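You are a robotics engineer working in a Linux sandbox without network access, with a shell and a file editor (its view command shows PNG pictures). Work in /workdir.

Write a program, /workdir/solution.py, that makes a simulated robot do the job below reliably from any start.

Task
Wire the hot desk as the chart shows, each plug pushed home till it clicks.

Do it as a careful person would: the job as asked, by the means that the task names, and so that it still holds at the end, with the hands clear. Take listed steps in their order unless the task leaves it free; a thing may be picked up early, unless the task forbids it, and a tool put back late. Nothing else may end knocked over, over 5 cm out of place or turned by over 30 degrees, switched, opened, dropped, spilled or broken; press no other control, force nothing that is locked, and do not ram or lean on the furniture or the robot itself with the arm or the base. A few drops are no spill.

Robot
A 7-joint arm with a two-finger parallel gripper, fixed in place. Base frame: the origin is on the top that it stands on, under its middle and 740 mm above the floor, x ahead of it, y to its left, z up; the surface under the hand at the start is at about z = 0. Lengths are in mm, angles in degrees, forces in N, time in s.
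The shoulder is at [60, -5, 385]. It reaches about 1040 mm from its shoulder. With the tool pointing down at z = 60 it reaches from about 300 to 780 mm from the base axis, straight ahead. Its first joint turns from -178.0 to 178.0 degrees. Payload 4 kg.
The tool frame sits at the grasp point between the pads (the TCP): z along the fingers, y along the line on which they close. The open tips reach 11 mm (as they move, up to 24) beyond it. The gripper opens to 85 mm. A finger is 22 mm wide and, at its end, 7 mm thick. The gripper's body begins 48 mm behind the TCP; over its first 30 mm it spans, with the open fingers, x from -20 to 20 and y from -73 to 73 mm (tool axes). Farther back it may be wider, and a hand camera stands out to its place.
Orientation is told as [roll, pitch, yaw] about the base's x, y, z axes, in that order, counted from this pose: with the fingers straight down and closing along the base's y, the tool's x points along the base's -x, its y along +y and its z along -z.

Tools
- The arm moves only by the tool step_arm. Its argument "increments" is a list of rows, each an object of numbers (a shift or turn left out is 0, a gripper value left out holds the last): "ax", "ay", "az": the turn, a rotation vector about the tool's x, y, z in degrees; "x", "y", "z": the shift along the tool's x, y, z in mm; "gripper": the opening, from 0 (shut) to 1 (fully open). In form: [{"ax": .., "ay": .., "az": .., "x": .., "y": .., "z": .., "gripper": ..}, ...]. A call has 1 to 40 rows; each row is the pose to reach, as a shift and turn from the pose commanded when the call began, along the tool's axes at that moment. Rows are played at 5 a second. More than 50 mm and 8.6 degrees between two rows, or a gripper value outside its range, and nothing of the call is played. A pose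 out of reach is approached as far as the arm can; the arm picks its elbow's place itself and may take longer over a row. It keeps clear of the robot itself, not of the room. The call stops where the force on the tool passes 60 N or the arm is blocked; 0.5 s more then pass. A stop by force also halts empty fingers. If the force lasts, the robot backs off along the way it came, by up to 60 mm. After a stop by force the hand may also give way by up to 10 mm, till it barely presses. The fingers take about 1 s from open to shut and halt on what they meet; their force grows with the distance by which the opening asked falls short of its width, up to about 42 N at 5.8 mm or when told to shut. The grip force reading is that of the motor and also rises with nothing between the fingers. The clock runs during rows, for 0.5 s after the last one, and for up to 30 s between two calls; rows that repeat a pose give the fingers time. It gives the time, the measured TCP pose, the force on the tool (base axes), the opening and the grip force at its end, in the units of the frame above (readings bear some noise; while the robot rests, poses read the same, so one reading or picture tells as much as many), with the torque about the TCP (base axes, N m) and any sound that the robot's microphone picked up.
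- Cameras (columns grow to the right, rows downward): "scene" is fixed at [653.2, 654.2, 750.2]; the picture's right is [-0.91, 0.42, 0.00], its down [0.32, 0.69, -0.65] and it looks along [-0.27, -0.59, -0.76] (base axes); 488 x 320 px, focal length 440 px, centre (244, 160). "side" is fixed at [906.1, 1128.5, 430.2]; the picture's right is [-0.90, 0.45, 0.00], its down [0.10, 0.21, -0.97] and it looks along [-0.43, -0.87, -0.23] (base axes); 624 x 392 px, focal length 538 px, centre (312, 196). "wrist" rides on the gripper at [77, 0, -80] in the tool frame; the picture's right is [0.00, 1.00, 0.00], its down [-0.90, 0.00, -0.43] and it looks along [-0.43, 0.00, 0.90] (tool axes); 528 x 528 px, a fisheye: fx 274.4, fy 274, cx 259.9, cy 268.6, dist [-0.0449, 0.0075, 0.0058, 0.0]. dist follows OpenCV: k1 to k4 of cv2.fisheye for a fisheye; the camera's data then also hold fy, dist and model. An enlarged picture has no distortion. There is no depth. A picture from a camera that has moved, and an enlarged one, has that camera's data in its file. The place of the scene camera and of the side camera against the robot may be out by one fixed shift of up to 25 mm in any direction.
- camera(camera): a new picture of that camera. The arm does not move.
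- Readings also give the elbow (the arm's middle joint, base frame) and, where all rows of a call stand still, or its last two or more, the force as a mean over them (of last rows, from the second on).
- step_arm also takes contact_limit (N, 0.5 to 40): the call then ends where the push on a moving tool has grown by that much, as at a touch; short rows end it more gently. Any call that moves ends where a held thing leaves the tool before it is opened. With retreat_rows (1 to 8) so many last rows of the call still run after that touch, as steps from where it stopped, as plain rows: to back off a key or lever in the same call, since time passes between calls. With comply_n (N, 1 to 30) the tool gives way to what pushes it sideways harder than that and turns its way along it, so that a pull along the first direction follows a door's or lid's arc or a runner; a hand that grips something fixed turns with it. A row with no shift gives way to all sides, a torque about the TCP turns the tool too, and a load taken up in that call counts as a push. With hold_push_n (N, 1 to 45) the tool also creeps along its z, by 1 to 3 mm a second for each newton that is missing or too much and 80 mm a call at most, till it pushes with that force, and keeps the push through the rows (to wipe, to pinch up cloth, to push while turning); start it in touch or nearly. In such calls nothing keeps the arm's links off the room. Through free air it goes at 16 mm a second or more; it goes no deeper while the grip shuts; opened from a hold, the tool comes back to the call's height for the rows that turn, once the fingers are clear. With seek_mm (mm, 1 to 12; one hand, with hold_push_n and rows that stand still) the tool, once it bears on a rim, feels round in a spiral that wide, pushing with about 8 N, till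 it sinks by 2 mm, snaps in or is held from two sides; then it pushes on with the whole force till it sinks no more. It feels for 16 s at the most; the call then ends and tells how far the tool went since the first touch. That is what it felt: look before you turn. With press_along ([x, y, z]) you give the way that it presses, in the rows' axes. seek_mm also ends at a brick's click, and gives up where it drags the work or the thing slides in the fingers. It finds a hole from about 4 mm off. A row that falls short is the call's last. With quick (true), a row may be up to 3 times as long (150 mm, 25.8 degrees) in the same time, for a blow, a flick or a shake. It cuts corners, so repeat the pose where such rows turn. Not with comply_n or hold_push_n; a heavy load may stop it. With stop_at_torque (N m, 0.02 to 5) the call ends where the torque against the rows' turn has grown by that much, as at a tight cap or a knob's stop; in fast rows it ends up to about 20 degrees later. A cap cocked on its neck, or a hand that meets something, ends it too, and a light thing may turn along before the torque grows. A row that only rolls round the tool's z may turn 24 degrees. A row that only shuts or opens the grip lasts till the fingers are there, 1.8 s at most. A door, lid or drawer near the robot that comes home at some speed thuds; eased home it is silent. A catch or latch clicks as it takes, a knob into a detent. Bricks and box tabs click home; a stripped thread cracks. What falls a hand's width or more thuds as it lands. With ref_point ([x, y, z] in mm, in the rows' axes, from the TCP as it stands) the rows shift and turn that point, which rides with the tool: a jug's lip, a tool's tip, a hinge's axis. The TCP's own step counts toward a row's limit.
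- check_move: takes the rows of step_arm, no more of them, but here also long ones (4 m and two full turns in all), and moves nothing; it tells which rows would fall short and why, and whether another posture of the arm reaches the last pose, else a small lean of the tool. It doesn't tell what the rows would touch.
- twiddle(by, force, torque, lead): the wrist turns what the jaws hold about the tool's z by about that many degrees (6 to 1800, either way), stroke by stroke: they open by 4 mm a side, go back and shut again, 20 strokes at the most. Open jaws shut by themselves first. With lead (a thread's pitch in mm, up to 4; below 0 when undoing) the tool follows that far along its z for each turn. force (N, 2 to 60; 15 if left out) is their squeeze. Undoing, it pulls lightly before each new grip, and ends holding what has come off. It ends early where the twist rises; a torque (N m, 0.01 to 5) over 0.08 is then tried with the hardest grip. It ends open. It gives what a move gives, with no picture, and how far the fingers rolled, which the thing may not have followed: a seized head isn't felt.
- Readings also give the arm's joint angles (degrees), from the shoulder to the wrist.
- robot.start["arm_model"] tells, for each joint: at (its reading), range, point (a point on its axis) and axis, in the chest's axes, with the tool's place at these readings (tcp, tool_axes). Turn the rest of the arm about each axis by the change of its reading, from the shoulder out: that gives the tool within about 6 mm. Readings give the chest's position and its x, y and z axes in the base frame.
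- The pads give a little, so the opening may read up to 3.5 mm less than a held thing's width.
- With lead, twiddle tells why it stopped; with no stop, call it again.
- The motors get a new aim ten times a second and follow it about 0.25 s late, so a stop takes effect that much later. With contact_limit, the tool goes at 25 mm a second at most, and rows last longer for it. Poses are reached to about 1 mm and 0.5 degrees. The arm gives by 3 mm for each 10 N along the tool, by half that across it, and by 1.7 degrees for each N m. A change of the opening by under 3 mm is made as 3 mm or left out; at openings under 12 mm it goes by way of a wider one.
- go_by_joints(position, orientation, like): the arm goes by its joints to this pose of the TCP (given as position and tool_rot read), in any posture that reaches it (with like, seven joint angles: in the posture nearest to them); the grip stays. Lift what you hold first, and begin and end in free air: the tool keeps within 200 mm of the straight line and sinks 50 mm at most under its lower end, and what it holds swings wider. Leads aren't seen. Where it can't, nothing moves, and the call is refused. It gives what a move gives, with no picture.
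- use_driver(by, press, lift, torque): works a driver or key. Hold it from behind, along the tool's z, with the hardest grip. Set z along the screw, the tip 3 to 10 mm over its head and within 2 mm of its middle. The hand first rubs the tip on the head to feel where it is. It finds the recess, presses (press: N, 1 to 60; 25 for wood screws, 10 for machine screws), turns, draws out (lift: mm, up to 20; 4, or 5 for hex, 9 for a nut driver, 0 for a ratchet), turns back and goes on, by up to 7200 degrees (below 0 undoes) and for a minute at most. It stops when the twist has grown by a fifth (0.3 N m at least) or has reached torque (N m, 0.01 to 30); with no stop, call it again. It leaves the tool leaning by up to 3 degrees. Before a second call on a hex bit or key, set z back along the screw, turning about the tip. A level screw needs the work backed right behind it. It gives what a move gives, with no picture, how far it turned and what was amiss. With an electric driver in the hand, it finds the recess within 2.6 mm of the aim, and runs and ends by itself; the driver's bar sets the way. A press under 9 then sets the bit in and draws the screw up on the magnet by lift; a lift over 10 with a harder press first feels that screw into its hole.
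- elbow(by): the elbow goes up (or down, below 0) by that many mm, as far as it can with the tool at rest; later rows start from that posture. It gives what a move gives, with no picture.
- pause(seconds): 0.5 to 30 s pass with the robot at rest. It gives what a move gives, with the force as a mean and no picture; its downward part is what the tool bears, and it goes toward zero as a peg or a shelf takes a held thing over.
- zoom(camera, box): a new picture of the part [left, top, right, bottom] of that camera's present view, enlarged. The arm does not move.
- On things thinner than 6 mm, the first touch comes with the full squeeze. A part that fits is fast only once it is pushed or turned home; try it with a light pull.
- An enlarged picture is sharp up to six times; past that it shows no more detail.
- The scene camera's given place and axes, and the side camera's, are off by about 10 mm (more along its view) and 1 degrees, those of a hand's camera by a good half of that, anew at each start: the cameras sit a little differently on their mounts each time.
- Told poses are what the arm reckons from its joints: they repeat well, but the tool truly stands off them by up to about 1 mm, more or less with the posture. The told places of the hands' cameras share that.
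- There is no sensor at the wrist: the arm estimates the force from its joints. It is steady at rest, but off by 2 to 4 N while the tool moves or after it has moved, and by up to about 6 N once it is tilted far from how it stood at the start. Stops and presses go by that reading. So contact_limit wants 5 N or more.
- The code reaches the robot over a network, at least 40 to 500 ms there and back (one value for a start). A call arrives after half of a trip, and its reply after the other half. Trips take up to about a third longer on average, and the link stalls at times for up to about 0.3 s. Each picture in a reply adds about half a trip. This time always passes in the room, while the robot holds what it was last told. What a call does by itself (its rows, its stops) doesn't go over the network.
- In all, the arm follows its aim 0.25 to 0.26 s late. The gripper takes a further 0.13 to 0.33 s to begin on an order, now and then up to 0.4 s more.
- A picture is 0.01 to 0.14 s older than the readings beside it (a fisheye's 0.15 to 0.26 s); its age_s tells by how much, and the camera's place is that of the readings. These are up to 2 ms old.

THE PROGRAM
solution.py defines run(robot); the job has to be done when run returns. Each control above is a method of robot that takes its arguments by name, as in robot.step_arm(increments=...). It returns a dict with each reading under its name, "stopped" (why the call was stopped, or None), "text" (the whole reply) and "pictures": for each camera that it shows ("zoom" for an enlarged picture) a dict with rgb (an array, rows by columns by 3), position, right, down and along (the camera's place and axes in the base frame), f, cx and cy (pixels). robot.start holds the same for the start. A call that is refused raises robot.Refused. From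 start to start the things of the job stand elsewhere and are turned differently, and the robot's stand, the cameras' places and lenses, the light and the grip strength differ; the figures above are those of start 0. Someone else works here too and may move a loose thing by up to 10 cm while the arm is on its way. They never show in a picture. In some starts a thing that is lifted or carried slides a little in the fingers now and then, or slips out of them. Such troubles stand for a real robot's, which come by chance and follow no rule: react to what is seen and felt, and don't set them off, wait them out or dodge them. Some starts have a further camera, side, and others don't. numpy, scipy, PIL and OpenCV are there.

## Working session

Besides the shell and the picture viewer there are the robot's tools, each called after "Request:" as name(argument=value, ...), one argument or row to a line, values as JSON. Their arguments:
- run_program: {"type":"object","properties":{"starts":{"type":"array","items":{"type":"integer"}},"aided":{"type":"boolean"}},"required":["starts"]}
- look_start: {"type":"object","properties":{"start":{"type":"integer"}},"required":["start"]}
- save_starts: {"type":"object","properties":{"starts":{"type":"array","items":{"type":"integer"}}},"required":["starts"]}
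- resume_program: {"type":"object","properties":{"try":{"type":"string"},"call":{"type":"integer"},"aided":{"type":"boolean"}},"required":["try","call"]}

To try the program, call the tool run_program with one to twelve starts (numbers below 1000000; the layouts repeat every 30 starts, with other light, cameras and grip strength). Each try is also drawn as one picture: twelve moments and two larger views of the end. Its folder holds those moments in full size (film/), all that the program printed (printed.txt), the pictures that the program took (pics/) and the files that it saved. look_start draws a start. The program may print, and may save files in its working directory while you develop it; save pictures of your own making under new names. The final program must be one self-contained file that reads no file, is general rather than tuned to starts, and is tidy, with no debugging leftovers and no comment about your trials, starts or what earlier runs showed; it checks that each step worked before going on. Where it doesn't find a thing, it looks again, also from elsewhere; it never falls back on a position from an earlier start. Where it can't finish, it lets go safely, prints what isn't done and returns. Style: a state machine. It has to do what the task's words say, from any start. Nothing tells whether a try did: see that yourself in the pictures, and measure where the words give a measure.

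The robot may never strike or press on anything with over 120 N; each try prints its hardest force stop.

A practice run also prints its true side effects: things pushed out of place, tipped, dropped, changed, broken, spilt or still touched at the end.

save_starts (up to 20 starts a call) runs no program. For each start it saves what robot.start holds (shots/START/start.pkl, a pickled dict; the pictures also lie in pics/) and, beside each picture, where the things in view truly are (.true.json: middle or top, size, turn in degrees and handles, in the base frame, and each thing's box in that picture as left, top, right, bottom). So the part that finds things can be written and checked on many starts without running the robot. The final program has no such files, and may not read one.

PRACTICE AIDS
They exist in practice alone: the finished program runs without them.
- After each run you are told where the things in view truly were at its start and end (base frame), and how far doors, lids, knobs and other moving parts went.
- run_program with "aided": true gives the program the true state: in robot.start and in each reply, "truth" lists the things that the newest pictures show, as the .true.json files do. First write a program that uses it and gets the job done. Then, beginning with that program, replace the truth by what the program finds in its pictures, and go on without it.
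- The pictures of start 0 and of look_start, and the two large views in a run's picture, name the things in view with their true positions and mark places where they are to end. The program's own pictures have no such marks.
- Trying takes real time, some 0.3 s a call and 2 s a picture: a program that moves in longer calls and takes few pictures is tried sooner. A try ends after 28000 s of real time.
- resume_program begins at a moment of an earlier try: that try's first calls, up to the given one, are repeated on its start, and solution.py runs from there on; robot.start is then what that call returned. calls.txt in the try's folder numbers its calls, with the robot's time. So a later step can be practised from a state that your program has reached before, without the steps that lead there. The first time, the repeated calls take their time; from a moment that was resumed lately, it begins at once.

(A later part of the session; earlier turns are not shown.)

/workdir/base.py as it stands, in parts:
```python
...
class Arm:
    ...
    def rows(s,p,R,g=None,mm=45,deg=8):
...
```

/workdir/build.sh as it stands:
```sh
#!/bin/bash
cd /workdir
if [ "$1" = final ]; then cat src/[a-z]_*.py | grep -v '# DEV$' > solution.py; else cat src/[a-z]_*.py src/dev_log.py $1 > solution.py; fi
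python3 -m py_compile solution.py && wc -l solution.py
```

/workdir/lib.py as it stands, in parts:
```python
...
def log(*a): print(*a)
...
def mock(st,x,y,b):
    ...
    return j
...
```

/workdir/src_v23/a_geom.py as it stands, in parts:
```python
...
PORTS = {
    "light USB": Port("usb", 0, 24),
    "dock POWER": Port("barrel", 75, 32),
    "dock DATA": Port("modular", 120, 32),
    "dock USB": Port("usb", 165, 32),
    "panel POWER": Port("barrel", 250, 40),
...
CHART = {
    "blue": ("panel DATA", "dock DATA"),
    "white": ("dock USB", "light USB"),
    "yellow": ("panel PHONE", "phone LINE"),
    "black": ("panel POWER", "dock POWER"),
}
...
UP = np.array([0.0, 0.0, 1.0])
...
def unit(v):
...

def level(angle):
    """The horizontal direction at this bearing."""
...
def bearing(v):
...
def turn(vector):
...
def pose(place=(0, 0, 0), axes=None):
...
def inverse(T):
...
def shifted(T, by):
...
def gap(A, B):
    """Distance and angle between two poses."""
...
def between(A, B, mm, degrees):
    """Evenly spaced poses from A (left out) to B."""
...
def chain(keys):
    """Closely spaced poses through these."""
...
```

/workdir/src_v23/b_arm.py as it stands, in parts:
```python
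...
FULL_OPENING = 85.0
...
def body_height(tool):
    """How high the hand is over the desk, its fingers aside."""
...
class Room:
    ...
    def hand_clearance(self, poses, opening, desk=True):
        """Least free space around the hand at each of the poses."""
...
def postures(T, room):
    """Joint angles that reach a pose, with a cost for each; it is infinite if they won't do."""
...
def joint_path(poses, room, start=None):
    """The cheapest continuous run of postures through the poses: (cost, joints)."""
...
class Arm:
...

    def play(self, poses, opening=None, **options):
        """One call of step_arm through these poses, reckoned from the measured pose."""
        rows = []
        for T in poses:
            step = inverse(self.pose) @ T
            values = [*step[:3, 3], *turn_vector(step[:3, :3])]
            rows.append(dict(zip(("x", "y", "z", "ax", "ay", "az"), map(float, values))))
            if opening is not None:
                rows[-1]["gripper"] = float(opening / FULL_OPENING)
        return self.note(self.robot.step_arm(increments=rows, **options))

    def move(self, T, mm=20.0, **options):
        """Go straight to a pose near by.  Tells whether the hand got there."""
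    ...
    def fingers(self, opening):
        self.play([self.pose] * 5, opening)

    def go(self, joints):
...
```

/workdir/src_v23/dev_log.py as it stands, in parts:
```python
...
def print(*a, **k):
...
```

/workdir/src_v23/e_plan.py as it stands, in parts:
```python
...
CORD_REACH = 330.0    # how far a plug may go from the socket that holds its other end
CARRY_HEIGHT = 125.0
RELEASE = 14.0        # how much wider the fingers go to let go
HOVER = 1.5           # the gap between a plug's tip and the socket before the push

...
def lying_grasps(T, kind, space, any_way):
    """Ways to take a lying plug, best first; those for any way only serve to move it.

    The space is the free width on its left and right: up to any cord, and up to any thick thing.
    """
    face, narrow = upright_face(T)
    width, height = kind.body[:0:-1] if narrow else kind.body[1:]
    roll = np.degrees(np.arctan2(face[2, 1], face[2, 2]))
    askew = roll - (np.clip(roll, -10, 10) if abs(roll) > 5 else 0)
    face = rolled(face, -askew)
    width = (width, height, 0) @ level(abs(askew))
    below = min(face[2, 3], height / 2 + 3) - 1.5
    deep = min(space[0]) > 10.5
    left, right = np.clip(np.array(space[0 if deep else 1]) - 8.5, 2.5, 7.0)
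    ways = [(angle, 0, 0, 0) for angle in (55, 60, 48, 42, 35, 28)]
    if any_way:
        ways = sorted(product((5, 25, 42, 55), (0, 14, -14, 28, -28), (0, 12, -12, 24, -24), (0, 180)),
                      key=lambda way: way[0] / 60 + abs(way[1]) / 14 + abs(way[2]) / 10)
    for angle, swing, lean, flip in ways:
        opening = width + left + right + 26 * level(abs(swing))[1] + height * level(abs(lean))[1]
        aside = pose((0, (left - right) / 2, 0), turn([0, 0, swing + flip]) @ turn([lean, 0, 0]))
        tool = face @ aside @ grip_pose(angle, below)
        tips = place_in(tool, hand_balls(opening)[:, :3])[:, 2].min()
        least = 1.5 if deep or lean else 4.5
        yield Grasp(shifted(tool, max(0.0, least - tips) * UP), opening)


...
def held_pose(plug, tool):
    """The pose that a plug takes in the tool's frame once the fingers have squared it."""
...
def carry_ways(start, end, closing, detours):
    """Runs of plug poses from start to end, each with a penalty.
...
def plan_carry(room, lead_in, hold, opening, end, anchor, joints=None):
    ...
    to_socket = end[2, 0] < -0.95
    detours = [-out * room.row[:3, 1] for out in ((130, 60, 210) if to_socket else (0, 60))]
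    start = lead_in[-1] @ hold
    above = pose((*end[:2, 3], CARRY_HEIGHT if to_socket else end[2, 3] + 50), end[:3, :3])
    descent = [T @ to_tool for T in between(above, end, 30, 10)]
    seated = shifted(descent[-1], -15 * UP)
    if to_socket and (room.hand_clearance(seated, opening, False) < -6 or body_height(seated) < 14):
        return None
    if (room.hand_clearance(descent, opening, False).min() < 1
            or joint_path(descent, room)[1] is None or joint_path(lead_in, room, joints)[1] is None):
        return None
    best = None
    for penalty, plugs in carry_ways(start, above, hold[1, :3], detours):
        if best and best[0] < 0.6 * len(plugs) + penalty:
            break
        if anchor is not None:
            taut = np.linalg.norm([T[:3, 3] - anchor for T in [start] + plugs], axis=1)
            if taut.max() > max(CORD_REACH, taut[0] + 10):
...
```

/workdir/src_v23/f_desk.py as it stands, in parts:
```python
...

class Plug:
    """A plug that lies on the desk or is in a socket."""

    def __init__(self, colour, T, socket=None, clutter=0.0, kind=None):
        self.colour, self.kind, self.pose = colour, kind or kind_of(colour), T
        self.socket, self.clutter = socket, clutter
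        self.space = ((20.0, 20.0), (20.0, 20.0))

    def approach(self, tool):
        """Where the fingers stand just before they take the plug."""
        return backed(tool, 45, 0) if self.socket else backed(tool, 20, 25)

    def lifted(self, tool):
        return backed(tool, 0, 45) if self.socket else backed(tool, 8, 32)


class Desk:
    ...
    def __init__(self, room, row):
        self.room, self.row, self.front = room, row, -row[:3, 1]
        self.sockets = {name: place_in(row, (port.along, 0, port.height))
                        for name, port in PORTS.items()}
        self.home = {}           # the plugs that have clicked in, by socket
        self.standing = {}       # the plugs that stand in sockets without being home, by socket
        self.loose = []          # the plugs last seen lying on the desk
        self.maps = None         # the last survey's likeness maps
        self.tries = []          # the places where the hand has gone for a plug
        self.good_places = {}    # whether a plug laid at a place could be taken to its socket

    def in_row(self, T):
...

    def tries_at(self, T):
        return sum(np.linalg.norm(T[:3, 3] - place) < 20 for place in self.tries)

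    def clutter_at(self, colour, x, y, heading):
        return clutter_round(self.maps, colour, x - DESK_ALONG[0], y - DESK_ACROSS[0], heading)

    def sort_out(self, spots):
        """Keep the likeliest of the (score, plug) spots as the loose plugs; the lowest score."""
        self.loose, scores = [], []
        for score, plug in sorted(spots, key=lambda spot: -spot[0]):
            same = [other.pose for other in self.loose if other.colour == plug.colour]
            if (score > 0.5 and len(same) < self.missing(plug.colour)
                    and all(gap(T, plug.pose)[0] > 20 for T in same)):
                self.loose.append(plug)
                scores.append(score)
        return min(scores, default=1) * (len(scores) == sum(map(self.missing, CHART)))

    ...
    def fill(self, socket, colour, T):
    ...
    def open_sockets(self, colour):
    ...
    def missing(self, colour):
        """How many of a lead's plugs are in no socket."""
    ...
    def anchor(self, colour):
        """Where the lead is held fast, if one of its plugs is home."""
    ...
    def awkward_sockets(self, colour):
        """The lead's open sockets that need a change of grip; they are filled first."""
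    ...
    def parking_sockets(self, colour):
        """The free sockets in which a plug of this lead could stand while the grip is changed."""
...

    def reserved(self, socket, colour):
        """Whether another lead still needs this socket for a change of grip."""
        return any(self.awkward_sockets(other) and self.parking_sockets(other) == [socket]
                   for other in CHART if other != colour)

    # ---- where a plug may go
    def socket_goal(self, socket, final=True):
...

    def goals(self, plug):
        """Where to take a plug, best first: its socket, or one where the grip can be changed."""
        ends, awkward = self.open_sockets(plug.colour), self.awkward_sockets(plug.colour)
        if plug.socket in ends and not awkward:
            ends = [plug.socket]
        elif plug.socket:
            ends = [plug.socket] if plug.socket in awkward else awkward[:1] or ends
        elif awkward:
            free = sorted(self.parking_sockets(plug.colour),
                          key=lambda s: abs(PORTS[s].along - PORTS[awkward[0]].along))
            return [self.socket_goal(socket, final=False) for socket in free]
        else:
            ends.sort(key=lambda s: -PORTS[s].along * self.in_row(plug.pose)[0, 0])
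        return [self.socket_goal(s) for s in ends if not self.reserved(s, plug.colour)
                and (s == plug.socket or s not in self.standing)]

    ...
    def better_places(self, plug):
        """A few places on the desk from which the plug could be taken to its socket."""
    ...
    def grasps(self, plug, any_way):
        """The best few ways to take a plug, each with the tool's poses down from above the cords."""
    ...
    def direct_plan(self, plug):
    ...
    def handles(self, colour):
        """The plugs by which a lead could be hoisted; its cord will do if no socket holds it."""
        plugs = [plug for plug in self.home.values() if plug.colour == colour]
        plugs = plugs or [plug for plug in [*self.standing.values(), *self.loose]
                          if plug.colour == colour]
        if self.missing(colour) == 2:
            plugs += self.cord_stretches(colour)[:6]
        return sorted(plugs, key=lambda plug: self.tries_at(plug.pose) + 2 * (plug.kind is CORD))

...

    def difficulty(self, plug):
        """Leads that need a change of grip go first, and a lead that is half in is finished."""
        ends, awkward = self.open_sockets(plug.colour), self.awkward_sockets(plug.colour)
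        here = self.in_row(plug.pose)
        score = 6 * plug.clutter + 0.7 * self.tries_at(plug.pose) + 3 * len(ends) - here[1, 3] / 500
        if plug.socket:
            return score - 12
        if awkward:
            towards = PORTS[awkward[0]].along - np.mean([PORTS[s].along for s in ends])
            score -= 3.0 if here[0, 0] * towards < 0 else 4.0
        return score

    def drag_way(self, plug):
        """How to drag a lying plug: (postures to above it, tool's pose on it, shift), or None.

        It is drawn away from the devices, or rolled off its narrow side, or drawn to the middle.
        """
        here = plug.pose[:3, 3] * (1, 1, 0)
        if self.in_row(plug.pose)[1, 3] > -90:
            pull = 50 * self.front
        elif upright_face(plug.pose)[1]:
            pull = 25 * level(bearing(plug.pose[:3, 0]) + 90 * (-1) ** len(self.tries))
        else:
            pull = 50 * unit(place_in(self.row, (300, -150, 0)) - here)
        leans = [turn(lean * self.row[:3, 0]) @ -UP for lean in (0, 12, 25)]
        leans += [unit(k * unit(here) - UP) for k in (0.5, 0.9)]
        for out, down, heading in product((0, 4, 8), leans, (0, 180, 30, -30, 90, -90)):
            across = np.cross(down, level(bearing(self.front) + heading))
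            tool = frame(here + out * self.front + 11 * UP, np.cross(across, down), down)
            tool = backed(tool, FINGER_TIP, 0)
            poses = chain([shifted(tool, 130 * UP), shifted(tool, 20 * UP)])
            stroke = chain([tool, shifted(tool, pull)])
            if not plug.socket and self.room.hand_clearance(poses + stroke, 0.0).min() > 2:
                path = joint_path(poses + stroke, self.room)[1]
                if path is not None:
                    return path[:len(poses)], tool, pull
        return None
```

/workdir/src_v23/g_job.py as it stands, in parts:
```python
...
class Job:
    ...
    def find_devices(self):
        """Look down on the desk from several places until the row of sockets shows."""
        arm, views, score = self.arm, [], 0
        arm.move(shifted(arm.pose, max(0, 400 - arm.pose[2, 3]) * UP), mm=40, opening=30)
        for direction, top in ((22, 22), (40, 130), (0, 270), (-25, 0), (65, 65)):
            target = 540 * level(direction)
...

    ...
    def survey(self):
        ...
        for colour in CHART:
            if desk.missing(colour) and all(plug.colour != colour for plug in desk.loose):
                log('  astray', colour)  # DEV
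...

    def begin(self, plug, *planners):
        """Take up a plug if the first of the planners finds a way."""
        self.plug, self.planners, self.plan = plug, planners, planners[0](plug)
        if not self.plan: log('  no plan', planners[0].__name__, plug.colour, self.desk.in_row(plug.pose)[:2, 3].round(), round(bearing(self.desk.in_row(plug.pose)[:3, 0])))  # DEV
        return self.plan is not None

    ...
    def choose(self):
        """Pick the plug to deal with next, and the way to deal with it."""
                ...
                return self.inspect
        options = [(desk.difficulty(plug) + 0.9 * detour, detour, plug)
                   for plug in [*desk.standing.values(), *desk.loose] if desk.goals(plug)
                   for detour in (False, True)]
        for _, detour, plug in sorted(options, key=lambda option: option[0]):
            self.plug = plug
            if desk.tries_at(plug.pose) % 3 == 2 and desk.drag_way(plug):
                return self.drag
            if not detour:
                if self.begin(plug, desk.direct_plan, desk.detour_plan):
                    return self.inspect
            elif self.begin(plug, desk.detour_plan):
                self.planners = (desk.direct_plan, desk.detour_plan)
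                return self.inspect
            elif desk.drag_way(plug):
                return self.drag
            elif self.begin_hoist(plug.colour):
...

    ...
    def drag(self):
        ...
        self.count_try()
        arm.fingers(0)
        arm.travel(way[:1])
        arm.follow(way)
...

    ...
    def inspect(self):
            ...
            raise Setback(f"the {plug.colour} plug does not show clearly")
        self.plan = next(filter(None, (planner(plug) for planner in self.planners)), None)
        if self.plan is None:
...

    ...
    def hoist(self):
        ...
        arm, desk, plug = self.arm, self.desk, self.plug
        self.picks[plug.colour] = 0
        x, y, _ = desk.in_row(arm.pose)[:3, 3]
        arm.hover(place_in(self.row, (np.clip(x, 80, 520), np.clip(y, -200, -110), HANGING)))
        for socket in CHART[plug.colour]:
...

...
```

```bash
cd /workdir && python3 - <<'E'
import re
def sub(f, a, b):
    s = open(f).read(); assert s.count(a) == 1, (f, a, s.count(a)); open(f, 'w').write(s.replace(a, b))
B, Ee, F, G = 'src/b_arm.py', 'src/e_plan.py', 'src/f_desk.py', 'src/g_job.py'
sub(B, '''    def play(self, poses, opening=None, **options):''', '''    def play(self, poses, openings=(), **options):''')
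sub(B, '''            if opening is not None:
                rows[-1]["gripper"] = float(opening / FULL_OPENING)
''', '''        for row, opening in zip(rows, openings):
            row["gripper"] = float(opening / FULL_OPENING)
''')
sub(B, '''        self.play([self.pose] * 5, opening)
''', '''        self.play([self.pose] * 5, [opening] * 5)

    def grip(self):
        """Shut the fingers gently, step by step."""
        openings = [*np.arange(self.opening - 3.5, 12.4, -3.5), 0, 0, 0, 0]
        self.play([self.pose] * len(openings), openings)
''')
sub(G, '''        arm.move(shifted(arm.pose, max(0, 400 - arm.pose[2, 3]) * UP), mm=40, opening=30)
''', '''        arm.move(shifted(arm.pose, max(0, 400 - arm.pose[2, 3]) * UP), mm=40)
        arm.fingers(30)
''')
sub(G, '''        arm.fingers(0)
        if not plug.socket and 8''', '''        arm.grip()
        if not plug.socket and 8''')
sub(Ee, '''HOVER = 1.5 ''', '''FINGER_ROOM = 10.5    # the free width that a finger needs beside a plug
HOVER = 1.5 ''')
sub(Ee, "min(space[0]) > 10.5", "min(space[0]) > FINGER_ROOM")
sub(Ee, "least = 1.5 if deep or lean else 4.5", "least = 1.5 if deep or lean else min(6.0, height - 5.5)")
sub(Ee, '''CARRY_HEIGHT = 125.0''', '''CORD_SPAN = 295.0     # how far from that socket it lies when the cord has drawn it along
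CARRY_HEIGHT = 125.0''')
sub(F, '''        self.good_places = {} ''', '''        self.crowded = []        # the places of the plugs that were left for later
        self.hoists = dict.fromkeys(CHART, 0)   # how often each lead has been laid out anew
        self.good_places = {} ''')
sub(F, '''    def tries_at(self, T):
        return sum(np.linalg.norm(T[:3, 3] - place) < 20 for place in self.tries)
''', '''    def tries_at(self, T):
        return count_near(T, self.tries)

    def lying(self, colour):
        return [plug for plug in self.loose if plug.colour == colour]
''')
sub(F, '''class Plug:''', '''def count_near(T, places):
    return sum(np.linalg.norm(T[:3, 3] - place) < 20 for place in places)


class Plug:''')
sub(F, '''            same = [other.pose for other in self.loose if other.colour == plug.colour]
            if (score > 0.5 and len(same) < self.missing(plug.colour)
                    and all(gap(T, plug.pose)[0] > 20 for T in same)):''', '''            same = [other.pose[:3, 3] for other in self.lying(plug.colour)]
            if (score > 0.5 and len(same) < self.missing(plug.colour)
                    and not count_near(plug.pose, same)):''')
sub(F, '''    def reserved(self, socket, colour):
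        """Whether another lead still needs this socket for a change of grip."""
        return any(self.awkward_sockets(other) and self.parking_sockets(other) == [socket]
                   for other in CHART if other != colour)
''', '''    def wanted(self, colour):
        """For each other lead that needs a change of grip, the sockets that would do for it."""
        return [self.parking_sockets(other) for other in CHART
                if other != colour and self.awkward_sockets(other)]
''')
sub(F, '''            ends.sort(key=lambda s: -PORTS[s].along * self.in_row(plug.pose)[0, 0])
        return [self.socket_goal(s) for s in ends if not self.reserved(s, plug.colour)
''', '''            ends.sort(key=lambda s: self.drawback(plug, s))
        return [self.socket_goal(s) for s in ends if [s] not in self.wanted(plug.colour)
''')
sub(F, '''    def goals(self, plug):''', '''    def drawback(self, plug, socket):
        """How much speaks against taking a lead's first plug to this socket.

        The lead should not double back, and should draw its other plug along, but not up
        against the devices.
        """
        along = PORTS[socket].along
        outward = along - np.mean([PORTS[end].along for end in CHART[plug.colour]])
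        score = 0.5 * (outward * self.in_row(plug.pose)[0, 0] < 0)
        for other in self.lying(plug.colour):
            if gap(other.pose, plug.pose)[0] > 150:
                x, y, _ = self.in_row(other.pose)[:3, 3]
                span = np.hypot(x - along, y)
                score += max(0, 90 + y * min(1, CORD_SPAN / span)) / 20 + max(0, 330 - span) / 200
        return score

    def goals(self, plug):''')
s = open(F).read()
a = s.index('    def difficulty(self, plug):'); b = s.index('    def drag_way(self, plug):')
s = s[:a] + '''    def put_off(self, plug):
        """Leave a plug for later, once, if a cord lies beside it and other leads are still to do."""
        if (min(plug.space[0]) > FINGER_ROOM or count_near(plug.pose, self.crowded)
                or len(self.lying(plug.colour)) == len(self.loose)):
            return False
        self.crowded.append(plug.pose[:3, 3])
        return True

    def difficulty(self, plug):
        """A lead that is half in is finished first; the others go from the sockets outwards.

        A lead waits while another could use its sockets for a change of grip.  One that has
        gone astray again and again is begun from its other end.
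        """
        colour, ends = plug.colour, self.open_sockets(plug.colour)
        score = 0.7 * self.tries_at(plug.pose)
        if plug.socket:
            return score - 9
        score += 6 * plug.clutter + 30 * count_near(plug.pose, self.crowded)
        if len(ends) == 2:
            score -= np.mean([self.in_row(other.pose)[1, 3] for other in self.lying(colour)]) / 20
            score += 10 * any(set(ends) & set(sockets) for sockets in self.wanted(colour))
            drawback = min(self.drawback(plug, s) for s in self.awkward_sockets(colour)[:1] or ends)
            score += 1 + (3 - drawback if self.hoists[colour] % 3 == 2 else drawback)
        return score

''' + s[b:]
open(F, 'w').write(s)
sub(F, '''        plugs = plugs or [plug for plug in [*self.standing.values(), *self.loose]
                          if plug.colour == colour]
''', '''        plugs = plugs or [plug for plug in [*self.standing.values(), *self.loose]
                          if plug.colour == colour]
''')
sub(F, "pull = 50 * self.front", "pull = 30 * self.front")
sub(F, "pull = 50 * unit(place_in", "pull = 30 * unit(place_in")
sub(F, "product((0, 4, 8), leans", "product((-3, 0, 4, 8), leans")
sub(G, '''            if desk.missing(colour) and all(plug.colour != colour for plug in desk.loose):''', '''            if desk.missing(colour) and not desk.lying(colour):''')
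sub(G, '''        options = [(desk.difficulty(plug) + 0.9 * detour, detour, plug)
                   for plug in [*desk.standing.values(), *desk.loose] if desk.goals(plug)
                   for detour in (False, True)]
        for _, detour, plug in sorted(options, key=lambda option: option[0]):
            self.plug = plug
            if desk.tries_at(plug.pose) % 3 == 2 and desk.drag_way(plug):
                return self.drag
            if not detour:
                if self.begin(plug, desk.direct_plan, desk.detour_plan):
                    return self.inspect
            elif self.begin(plug, desk.detour_plan):
                self.planners = (desk.direct_plan, desk.detour_plan)
                return self.inspect
            elif desk.drag_way(plug):
''', '''        options = [(desk.difficulty(plug) + extra, means, plug)
                   for plug in [*desk.standing.values(), *desk.loose] if desk.goals(plug)
                   for means, extra in (("direct", 0), ("detour", 0.9), ("any", 2.5))]
        for _, means, plug in sorted(options, key=lambda option: option[0]):
            self.plug = plug
            if desk.tries_at(plug.pose) % 3 == 2 and desk.drag_way(plug):
                return self.drag
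            if means != "any":
                if self.begin(plug, desk.direct_plan if means == "direct" else desk.detour_plan):
                    self.planners = (desk.direct_plan, desk.detour_plan)
                    return self.inspect
            elif desk.drag_way(plug):
''')
sub(G, '''    def begin(self, plug, *planners):
        """Take up a plug if the first of the planners finds a way."""
        self.plug, self.planners, self.plan = plug, planners, planners[0](plug)
        if not self.plan: log('  no plan', planners[0].__name__,''', '''    def begin(self, plug, planner):
        """Take up a plug if the planner finds a way."""
        self.plug, self.planners, self.plan = plug, (planner,), planner(plug)
        if not self.plan: log('  no plan', planner.__name__,''')
sub(G, '''        self.plan = next(filter(None''', '''        if self.desk.put_off(plug):
            log('  put off')  # DEV
            return self.choose
        self.plan = next(filter(None''')
sub(G, '''        self.picks[plug.colour] = 0
        x, y, _''', '''        self.picks[plug.colour] = 0
        desk.hoists[plug.colour] += 1
        x, y, _''')
E
./build.sh; cat lib.py | head -70; ls runs/028_start164/s*.pkl
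```

```text
2270 solution.py
import glob,pickle,sys,json,time
src=''.join(open(f).read() for f in sorted(glob.glob('/workdir/src/[a-z]_*.py')))
exec(compile(src,'ALL','exec'))
from PIL import Image
np.set_printoptions(precision=2,suppress=True,linewidth=200)
def mkview(d):
    v=View.__new__(View); v.__dict__.update(d); return v
def draw(view,T,colour,size=None):
    im=np.clip(view.rgb*(110/np.median(view.rgb)),0,255).astype(np.uint8); im=cv2.resize(im,None,fx=2,fy=2,interpolation=cv2.INTER_CUBIC)
    p,n,r,parts=outline(view,T,kind_of(colour)); m,s=outline_pixels(view,T,p,n,r)
    out,w=find_edges(view,None if T[2,3]>20 and colour in ('white','black') else CONTRAST[colour],m,n,s,parts,0.5)
    for a,b,c,o,ww in zip(m,n,s,out,w):
        t=b[::-1]*[1,-1]*c*0.6
        cv2.line(im,tuple(np.round((2*(a-t)-.5)*16).astype(int)),tuple(np.round((2*(a+t)-.5)*16).astype(int)),(0,255,0) if abs(o)<.3 and ww>.15 else (255,0,0),1,cv2.LINE_AA,4)
    c=2*view.pixels(T[:3,3]+T[:3,0]*2); h=int(min(2*s.mean()*30,520))
    c=np.clip(c,h,im.shape[0]-h).astype(int)
    return cv2.resize(im[c[1]-h:c[1]+h,c[0]-h:c[0]+h],(size or 400,)*2,interpolation=cv2.INTER_AREA)
def sheet(ims,cols,out):
    h=max(i.shape[0] for i in ims); w=max(i.shape[1] for i in ims)
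    W=np.zeros((h*((len(ims)+cols-1)//cols),w*cols,3),np.uint8)
    for k,i in enumerate(ims): W[k//cols*h:k//cols*h+i.shape[0],k%cols*w:k%cols*w+i.shape[1]]=i
    Image.fromarray(W).save(out)
def log(*a): print(*a)
def dump(*a): pass
class FakeRobot:
    class Refused(Exception): pass
    def __init__(s,st): s.start=pickle.load(open(f'/workdir/shots/{st}/start.pkl','rb'))
def mock(st,x,y,b):
    j=Job(FakeRobot(st)); j.row=frame((x,y,0),level(b),UP); j.room.furnish(j.row); j.desk=Desk(j.room,j.row)
    j.desk.maps={c:np.zeros((len(DESK_ACROSS),len(DESK_ALONG)),np.float32) for c in CHART}
    return j
def why(room,T,opening,desk=False):
    balls=hand_balls(opening); P=place_in(T,balls[:,:3]); out=[]
    for n,(A,m,h) in room.boxes.items():
        b=np.abs((P-m)@A)-h; d=np.linalg.norm(np.maximum(b,0),axis=1)+np.minimum(b.max(axis=1),0)-balls[:,3]
        out.append((round(d.min(),1),n,balls[d.argmin()].round().tolist()))
    return min(out)
def truth_plugs(st):
    T={}
    for f in glob.glob(f'/workdir/shots/{st}/pics/*.true.json'):
        for t in json.load(open(f))['things']:
            if 'plug' in t['name']: T[tuple(t['centre'])]=t
    return [Plug(t['name'].split()[0],frame(t['centre'],level(t['yaw']+90),UP)) for t in T.values()]
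runs/028_start164/s1033.pkl
runs/028_start164/s1068.pkl
runs/028_start164/s1126.pkl
runs/028_start164/s1182.pkl
runs/028_start164/s1244.pkl
runs/028_start164/s1297.pkl
runs/028_start164/s131.pkl
runs/028_start164/s1314.pkl
runs/028_start164/s1328.pkl
runs/028_start164/s1343.pkl
runs/028_start164/s1405.pkl
runs/028_start164/s142.pkl
runs/028_start164/s1426.pkl
runs/028_start164/s1460.pkl
runs/028_start164/s190.pkl
runs/028_start164/s245.pkl
runs/028_start164/s346.pkl
runs/028_start164/s448.pkl
runs/028_start164/s499.pkl
runs/028_start164/s50.pkl
runs/028_start164/s551.pkl
runs/028_start164/s605.pkl
runs/028_start164/s659.pkl
runs/028_start164/s709.pkl
runs/028_start164/s754.pkl
runs/028_start164/s803.pkl
runs/028_start164/s850.pkl
runs/028_start164/s891.pkl
runs/028_start164/s944.pkl
runs/028_start164/s995.pkl
```

```bash
cd /workdir && cat > t24.py <<'E'
from lib import *
def load(f):
    name,row,picks,heeded,tries,home,standing,a,wide=pickle.load(open(f,'rb'))
    j=mock(0,row[0,3],row[1,3],bearing(row[:3,0]))
    for p in home: j.desk.fill(p['socket'],p['colour'],p['pose'])
    return j
j=load('runs/028_start164/s709.pkl'); d=j.desk
for x,y,h in ((140,-255,-98),(106,-232,-121),(61,-216,-135),(16,-184,-153),(-22,-147,-165),(-49,-101,-176)):
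    p=Plug('white',j.row@pose((x,y,7.8),turn([0,0,h])@turn([-89.7,0,0])))
    pl=d.direct_plan(p); g=next(d.better_places(p),None)
    print(x,y,h,bool(pl),'->',d.in_row(g.poses[0])[:2,3].round(),round(bearing(d.in_row(g.poses[0])[:3,0])))
print('map narrow')
for way in range(-155,-20,13):
    print(way,[''.join('.#'[bool(d.direct_plan(Plug('white',j.row@pose((165+r*level(way)[0],r*level(way)[1],7.8),turn([0,0,way+b])@turn([roll,0,0])))))] for b in (-25,-12,0,12,25)) for r in (230,290) for roll in (90,)])
E
time python3 t24.py
```

```text
140 -255 -98 False -> [ 165. -230.] -90
106 -232 -121 False -> [  64. -207.] -116
61 -216 -135 False -> [  38. -261.] -116
16 -184 -153 False -> [  64. -207.] -116
-22 -147 -165 False -> [  64. -207.] -116
-49 -101 -176 False -> [  64. -207.] -116
map narrow
-155 ['#....', '.....']
-142 ['.#...', '.#..#']
-129 ['#..#.', '#..##']
-116 ['.###.', '.###.']
-103 ['##...', '##...']
-90 ['###.#', '###.#']
-77 ['##.##', '##.##']
-64 ['##.##', '##.##']
-51 ['..###', '#.###']
-38 ['..##.', '..##.']
-25 ['....#', '..#.#']
real	0m35.598s
user	0m35.187s
sys	0m0.214s
```

```bash
cd /workdir && cat > t25.py <<'E'
exec(open('t24.py').read().split('for x,y,h in')[0])
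import collections
def diag(p):
    gr=d.grasps(p,False); print(' grasps',len(gr))
    for goal in d.goals(p):
      for grasp,way_in in gr[:6:2]:
        hold=held_pose(p.pose,grasp.tool); lead_in=way_in+chain([grasp.tool,p.lifted(grasp.tool)])
        opening=np.abs(hold[1,:3])@p.kind.body+RELEASE; to_tool=inverse(hold); room=d.room
        for end in d.ends(goal,p.kind,hold):
            above=pose((*end[:2,3],CARRY_HEIGHT),end[:3,:3]); descent=[T@to_tool for T in between(above,end,30,10)]
            seated=shifted(descent[-1],-15*UP); tz=d.in_row(seated)[:3,2].round(1)
            if room.hand_clearance(seated,opening,False)<-6 or body_height(seated)<14: print('  ',tz,'seat'); continue
            if room.hand_clearance(descent,opening,False).min()<1: print('  ',tz,'descent clr'); continue
            c,q=joint_path(descent,room)
            if q is None: print('  ',tz,'descent ik'); continue
            c0,q0=joint_path(lead_in,room); r=collections.Counter(); start=lead_in[-1]@hold
            for pen,plugs in carry_ways(start,above,hold[1,:3],[-o*room.row[:3,1] for o in (130,60,210)]):
                taut=np.linalg.norm([T[:3,3]-d.anchor(p.colour) for T in [start]+plugs],axis=1)
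                if taut.max()>max(CORD_REACH,taut[0]+10): r['taut']+=1; continue
                tools=[T@to_tool for T in plugs]; free=room.hand_clearance(tools,16.)
                if np.any(free<np.minimum(6+5*np.arange(len(tools)),18)): r['free']+=1; continue
                if any(not np.isfinite(postures(T,room)[1]).any() for T in tools): r['ik']+=1; continue
                r['ok' if joint_path(lead_in+tools+descent,room)[1] is not None else 'cont' if joint_path(tools,room)[1] is None else 'join']+=1
            print('  ',tz,dict(r),q0[-1].round(),q[0].round())
for x,y,h in ((140,-255,-98),(106,-232,-121),(16,-184,-153)):
    print(x,y,h); diag(Plug('white',j.row@pose((x,y,7.8),turn([0,0,h])@turn([-89.7,0,0]))))
E
python3 t25.py
```

```text
140 -255 -98
 grasps 6
   [ 0.6  0.  -0.8] seat
   [-0.6 -0.  -0.8] descent clr
   [ 0.7  0.  -0.7] seat
   [-0.7 -0.  -0.7] descent clr
   [ 0.8  0.  -0.6] seat
   [-0.8 -0.  -0.6] seat
106 -232 -121
 grasps 6
   [ 0.6  0.  -0.8] seat
   [-0.6 -0.  -0.8] descent clr
   [ 0.7  0.  -0.7] seat
   [-0.7 -0.  -0.7] descent clr
   [ 0.8  0.  -0.6] seat
   [-0.8 -0.  -0.6] seat
16 -184 -153
 grasps 6
   [ 0.6  0.  -0.8] seat
   [-0.6 -0.  -0.8] descent clr
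   [ 0.7  0.  -0.7] seat
   [-0.7 -0.  -0.7] descent clr
   [ 0.8  0.  -0.6] seat
   [-0.8 -0.  -0.6] seat
```

```bash
cd /workdir && cat > t26.py <<'E'
exec(open('t24.py').read().split('for x,y,h in')[0])
for roll in (-89.7,90):
  p=Plug('white',j.row@pose((140,-255,7.8),turn([0,0,-98])@turn([roll,0,0])))
  for grasp,way_in in d.grasps(p,False):
    hold=held_pose(p.pose,grasp.tool); opening=np.abs(hold[1,:3])@p.kind.body+RELEASE; to_tool=inverse(hold)
    for end in d.ends(d.goals(p)[0],p.kind,hold):
        T=end@to_tool; seated=shifted(T,-15*UP)
        print(d.in_row(seated)[:3,2].round(2),why(d.room,T,opening),why(d.room,seated,opening),round(body_height(seated),1))
E
python3 t26.py | sed 's/np.float64//g' | head -14
```

```text
[ 0.57  0.   -0.82] ((-9.0), 'tall things beside', [68.0, 33.0, -148.0, 16.0]) ((-9.0), 'tall things beside', [68.0, 33.0, -148.0, 16.0]) 59.9
[-0.57 -0.   -0.82] ((1.0), "light's dome 90", [-7.0, -26.0, 16.0, 0.0]) ((-2.5), 'light', [11.0, -12.0, 24.0, 0.0]) 59.9
[ 0.5   0.   -0.87] ((-9.0), 'tall things beside', [68.0, 33.0, -148.0, 16.0]) ((-9.0), 'tall things beside', [68.0, 33.0, -148.0, 16.0]) 70.5
[-0.5  -0.   -0.87] ((1.0), "light's dome 90", [-7.0, -26.0, 16.0, 0.0]) ((-2.5), 'light', [11.0, -12.0, 24.0, 0.0]) 70.5
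[ 0.67  0.   -0.74] ((-9.0), 'tall things beside', [68.0, 33.0, -148.0, 16.0]) ((-9.0), 'tall things beside', [68.0, 33.0, -148.0, 16.0]) 44.7
[-0.67 -0.   -0.74] ((1.0), "light's dome 90", [-7.0, -26.0, 16.0, 0.0]) ((-2.5), 'light', [11.0, -12.0, 24.0, 0.0]) 44.7
[ 0.74  0.   -0.67] ((-9.0), 'tall things beside', [68.0, 33.0, -148.0, 16.0]) ((-9.0), 'tall things beside', [68.0, 33.0, -148.0, 16.0]) 31.4
[-0.74 -0.   -0.67] ((1.0), "light's dome 90", [-7.0, -26.0, 16.0, 0.0]) ((-2.5), 'light', [11.0, -12.0, 24.0, 0.0]) 31.4
[ 0.82  0.   -0.57] ((-9.0), 'tall things beside', [68.0, 33.0, -148.0, 16.0]) ((-9.3), 'low things beside', [90.0, -15.0, -77.0, 0.0]) 15.7
[-0.82 -0.   -0.57] ((-2.3), 'dock', [90.0, -15.0, -77.0, 0.0]) ((-15.7), 'dock', [90.0, -15.0, -77.0, 0.0]) 15.7
[ 0.88  0.   -0.47] ((-9.8), 'low things beside', [90.0, -15.0, -77.0, 0.0]) ((-9.0), 'tall things beside', [68.0, 33.0, -148.0, 16.0]) 0.2
[-0.88 -0.   -0.47] ((-16.3), 'dock', [102.0, -15.0, -102.0, 0.0]) ((-6.3), 'dock USB', [68.0, 0.0, -148.0, 16.0]) 0.2
[-0.57  0.   -0.82] ((1.0), "light's dome 90", [-7.0, -26.0, 16.0, 0.0]) ((-2.5), 'light', [11.0, -12.0, 24.0, 0.0]) 59.9
[ 0.57 -0.   -0.82] ((-9.0), 'tall things beside', [68.0, 33.0, -148.0, 16.0]) ((-9.0), 'tall things beside', [68.0, 33.0, -148.0, 16.0]) 59.9
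```

```bash
cd /workdir && python3 - <<'E'
f='src/e_plan.py'; s=open(f).read(); a="hand_clearance(descent, opening, False).min() < 1\n"; assert a in s
open(f,'w').write(s.replace(a,"hand_clearance(descent, opening, False).min() < 0\n"))
E
./build.sh; cat > t27.py <<'E'
from lib import *
import re
for r in ('028_start150','028_start159','028_start163','028_start164','028_start166','028_start165'):
    f=sorted(glob.glob(f'runs/{r}/s*.pkl'),key=lambda s:int(s.split('/s')[-1][:-4]))[0]
    row=pickle.load(open(f,'rb'))[1]; j=mock(0,row[0,3],row[1,3],bearing(row[:3,0])); d=j.desk
    for l in open(f'runs/{r}/log.txt'):
        m=re.search(r'spot (\w+) \[\s*(-?\d+)\.\s+(-?\d+)\.\s*\] (-?\d+)',l)
        if m: d.loose.append(Plug(m[1],j.row@pose((int(m[2]),int(m[3]),7),turn([0,0,int(m[4])]))))
        if '> choose' in l: break
    print(r,[(p.colour[:3],*d.in_row(p.pose)[:2,3].round().astype(int).tolist(),round(float(d.difficulty(p)),1),d.goals(p)[0].socket) for p in sorted(d.loose,key=d.difficulty)[:4]])
    print('   ',j.choose().__name__,j.plug.colour,d.in_row(j.plug.pose)[:2,3].round(),j.plan and j.plan.goal and j.plan.goal[1:])
E
python3 t27.py
```

```text
2270 solution.py
028_start150 [('bla', 462, -56, 5.3, 'panel POWER'), ('yel', 650, -56, 6.5, 'panel PHONE'), ('bla', 64, -92, 7.1, 'dock POWER'), ('yel', 260, -154, 9.3, 'panel PHONE')]
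  no plan direct_plan black [462. -56.] 8
    inspect black [462. -56.] (None, False)
028_start159 [('bla', 138, -56, 5.4, 'panel POWER'), ('bla', 536, -88, 7.3, 'panel POWER'), ('yel', 564, -144, 7.4, 'panel PHONE'), ('whi', 56, -134, 8.4, 'light USB')]
  no plan direct_plan black [138. -56.] 172
    inspect black [138. -56.] (None, False)
028_start163 [('yel', 546, -60, 5.8, 'panel SPARE'), ('bla', 112, -80, 7.0, 'dock POWER'), ('whi', 14, -94, 7.5, 'light USB'), ('whi', 412, -164, 8.2, 'dock USB')]
    inspect yellow [546. -60.] ('panel PHONE', False)
028_start164 [('bla', 134, -82, 6.1, 'panel POWER'), ('bla', 534, -86, 6.5, 'panel POWER'), ('yel', 496, -132, 7.6, 'panel SPARE'), ('yel', 94, -124, 8.9, 'panel SPARE')]
    inspect black [134. -82.] ('panel POWER', True)
028_start166 [('bla', 450, -58, 6.0, 'panel POWER'), ('bla', 50, -62, 6.2, 'dock POWER'), ('yel', 604, -58, 8.4, 'panel DATA'), ('whi', 26, -134, 8.5, 'light USB')]
  no plan direct_plan black [450. -58.] 0
    inspect black [ 50. -62.] ('panel POWER', True)
028_start165 [('bla', 150, -70, 6.6, 'dock POWER'), ('bla', 540, -156, 8.7, 'panel POWER'), ('yel', 574, -200, 8.9, 'panel SPARE'), ('whi', -46, -156, 9.4, 'light USB')]
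    inspect black [150. -70.] ('dock POWER', True)
```

```bash
cd /workdir && python3 - <<'E'
f='src/f_desk.py'; s=open(f).read()
a='''                score += max(0, 90 + y * min(1, CORD_SPAN / span)) / 20 + max(0, 330 - span) / 200
'''; assert a in s
s=s.replace(a,'''                too_near = max(0, 90 + y * min(1, CORD_SPAN / span))
                score += (too_near / 27) ** 2 + max(0, 330 - span) / 300
''')
a="score = 0.5 * (outward * self.in_row(plug.pose)[0, 0] < 0)"; assert a in s
s=s.replace(a,"score = float(outward * self.in_row(plug.pose)[0, 0] < 0)")
open(f,'w').write(s)
E
./build.sh; python3 t27.py | grep inspect
```

```text
2271 solution.py
    inspect black [462. -56.] (None, False)
    inspect black [138. -56.] (None, False)
    inspect yellow [546. -60.] ('panel PHONE', False)
    inspect black [534. -86.] ('panel POWER', True)
    inspect black [450. -58.] (None, False)
    inspect black [150. -70.] ('dock POWER', True)
```

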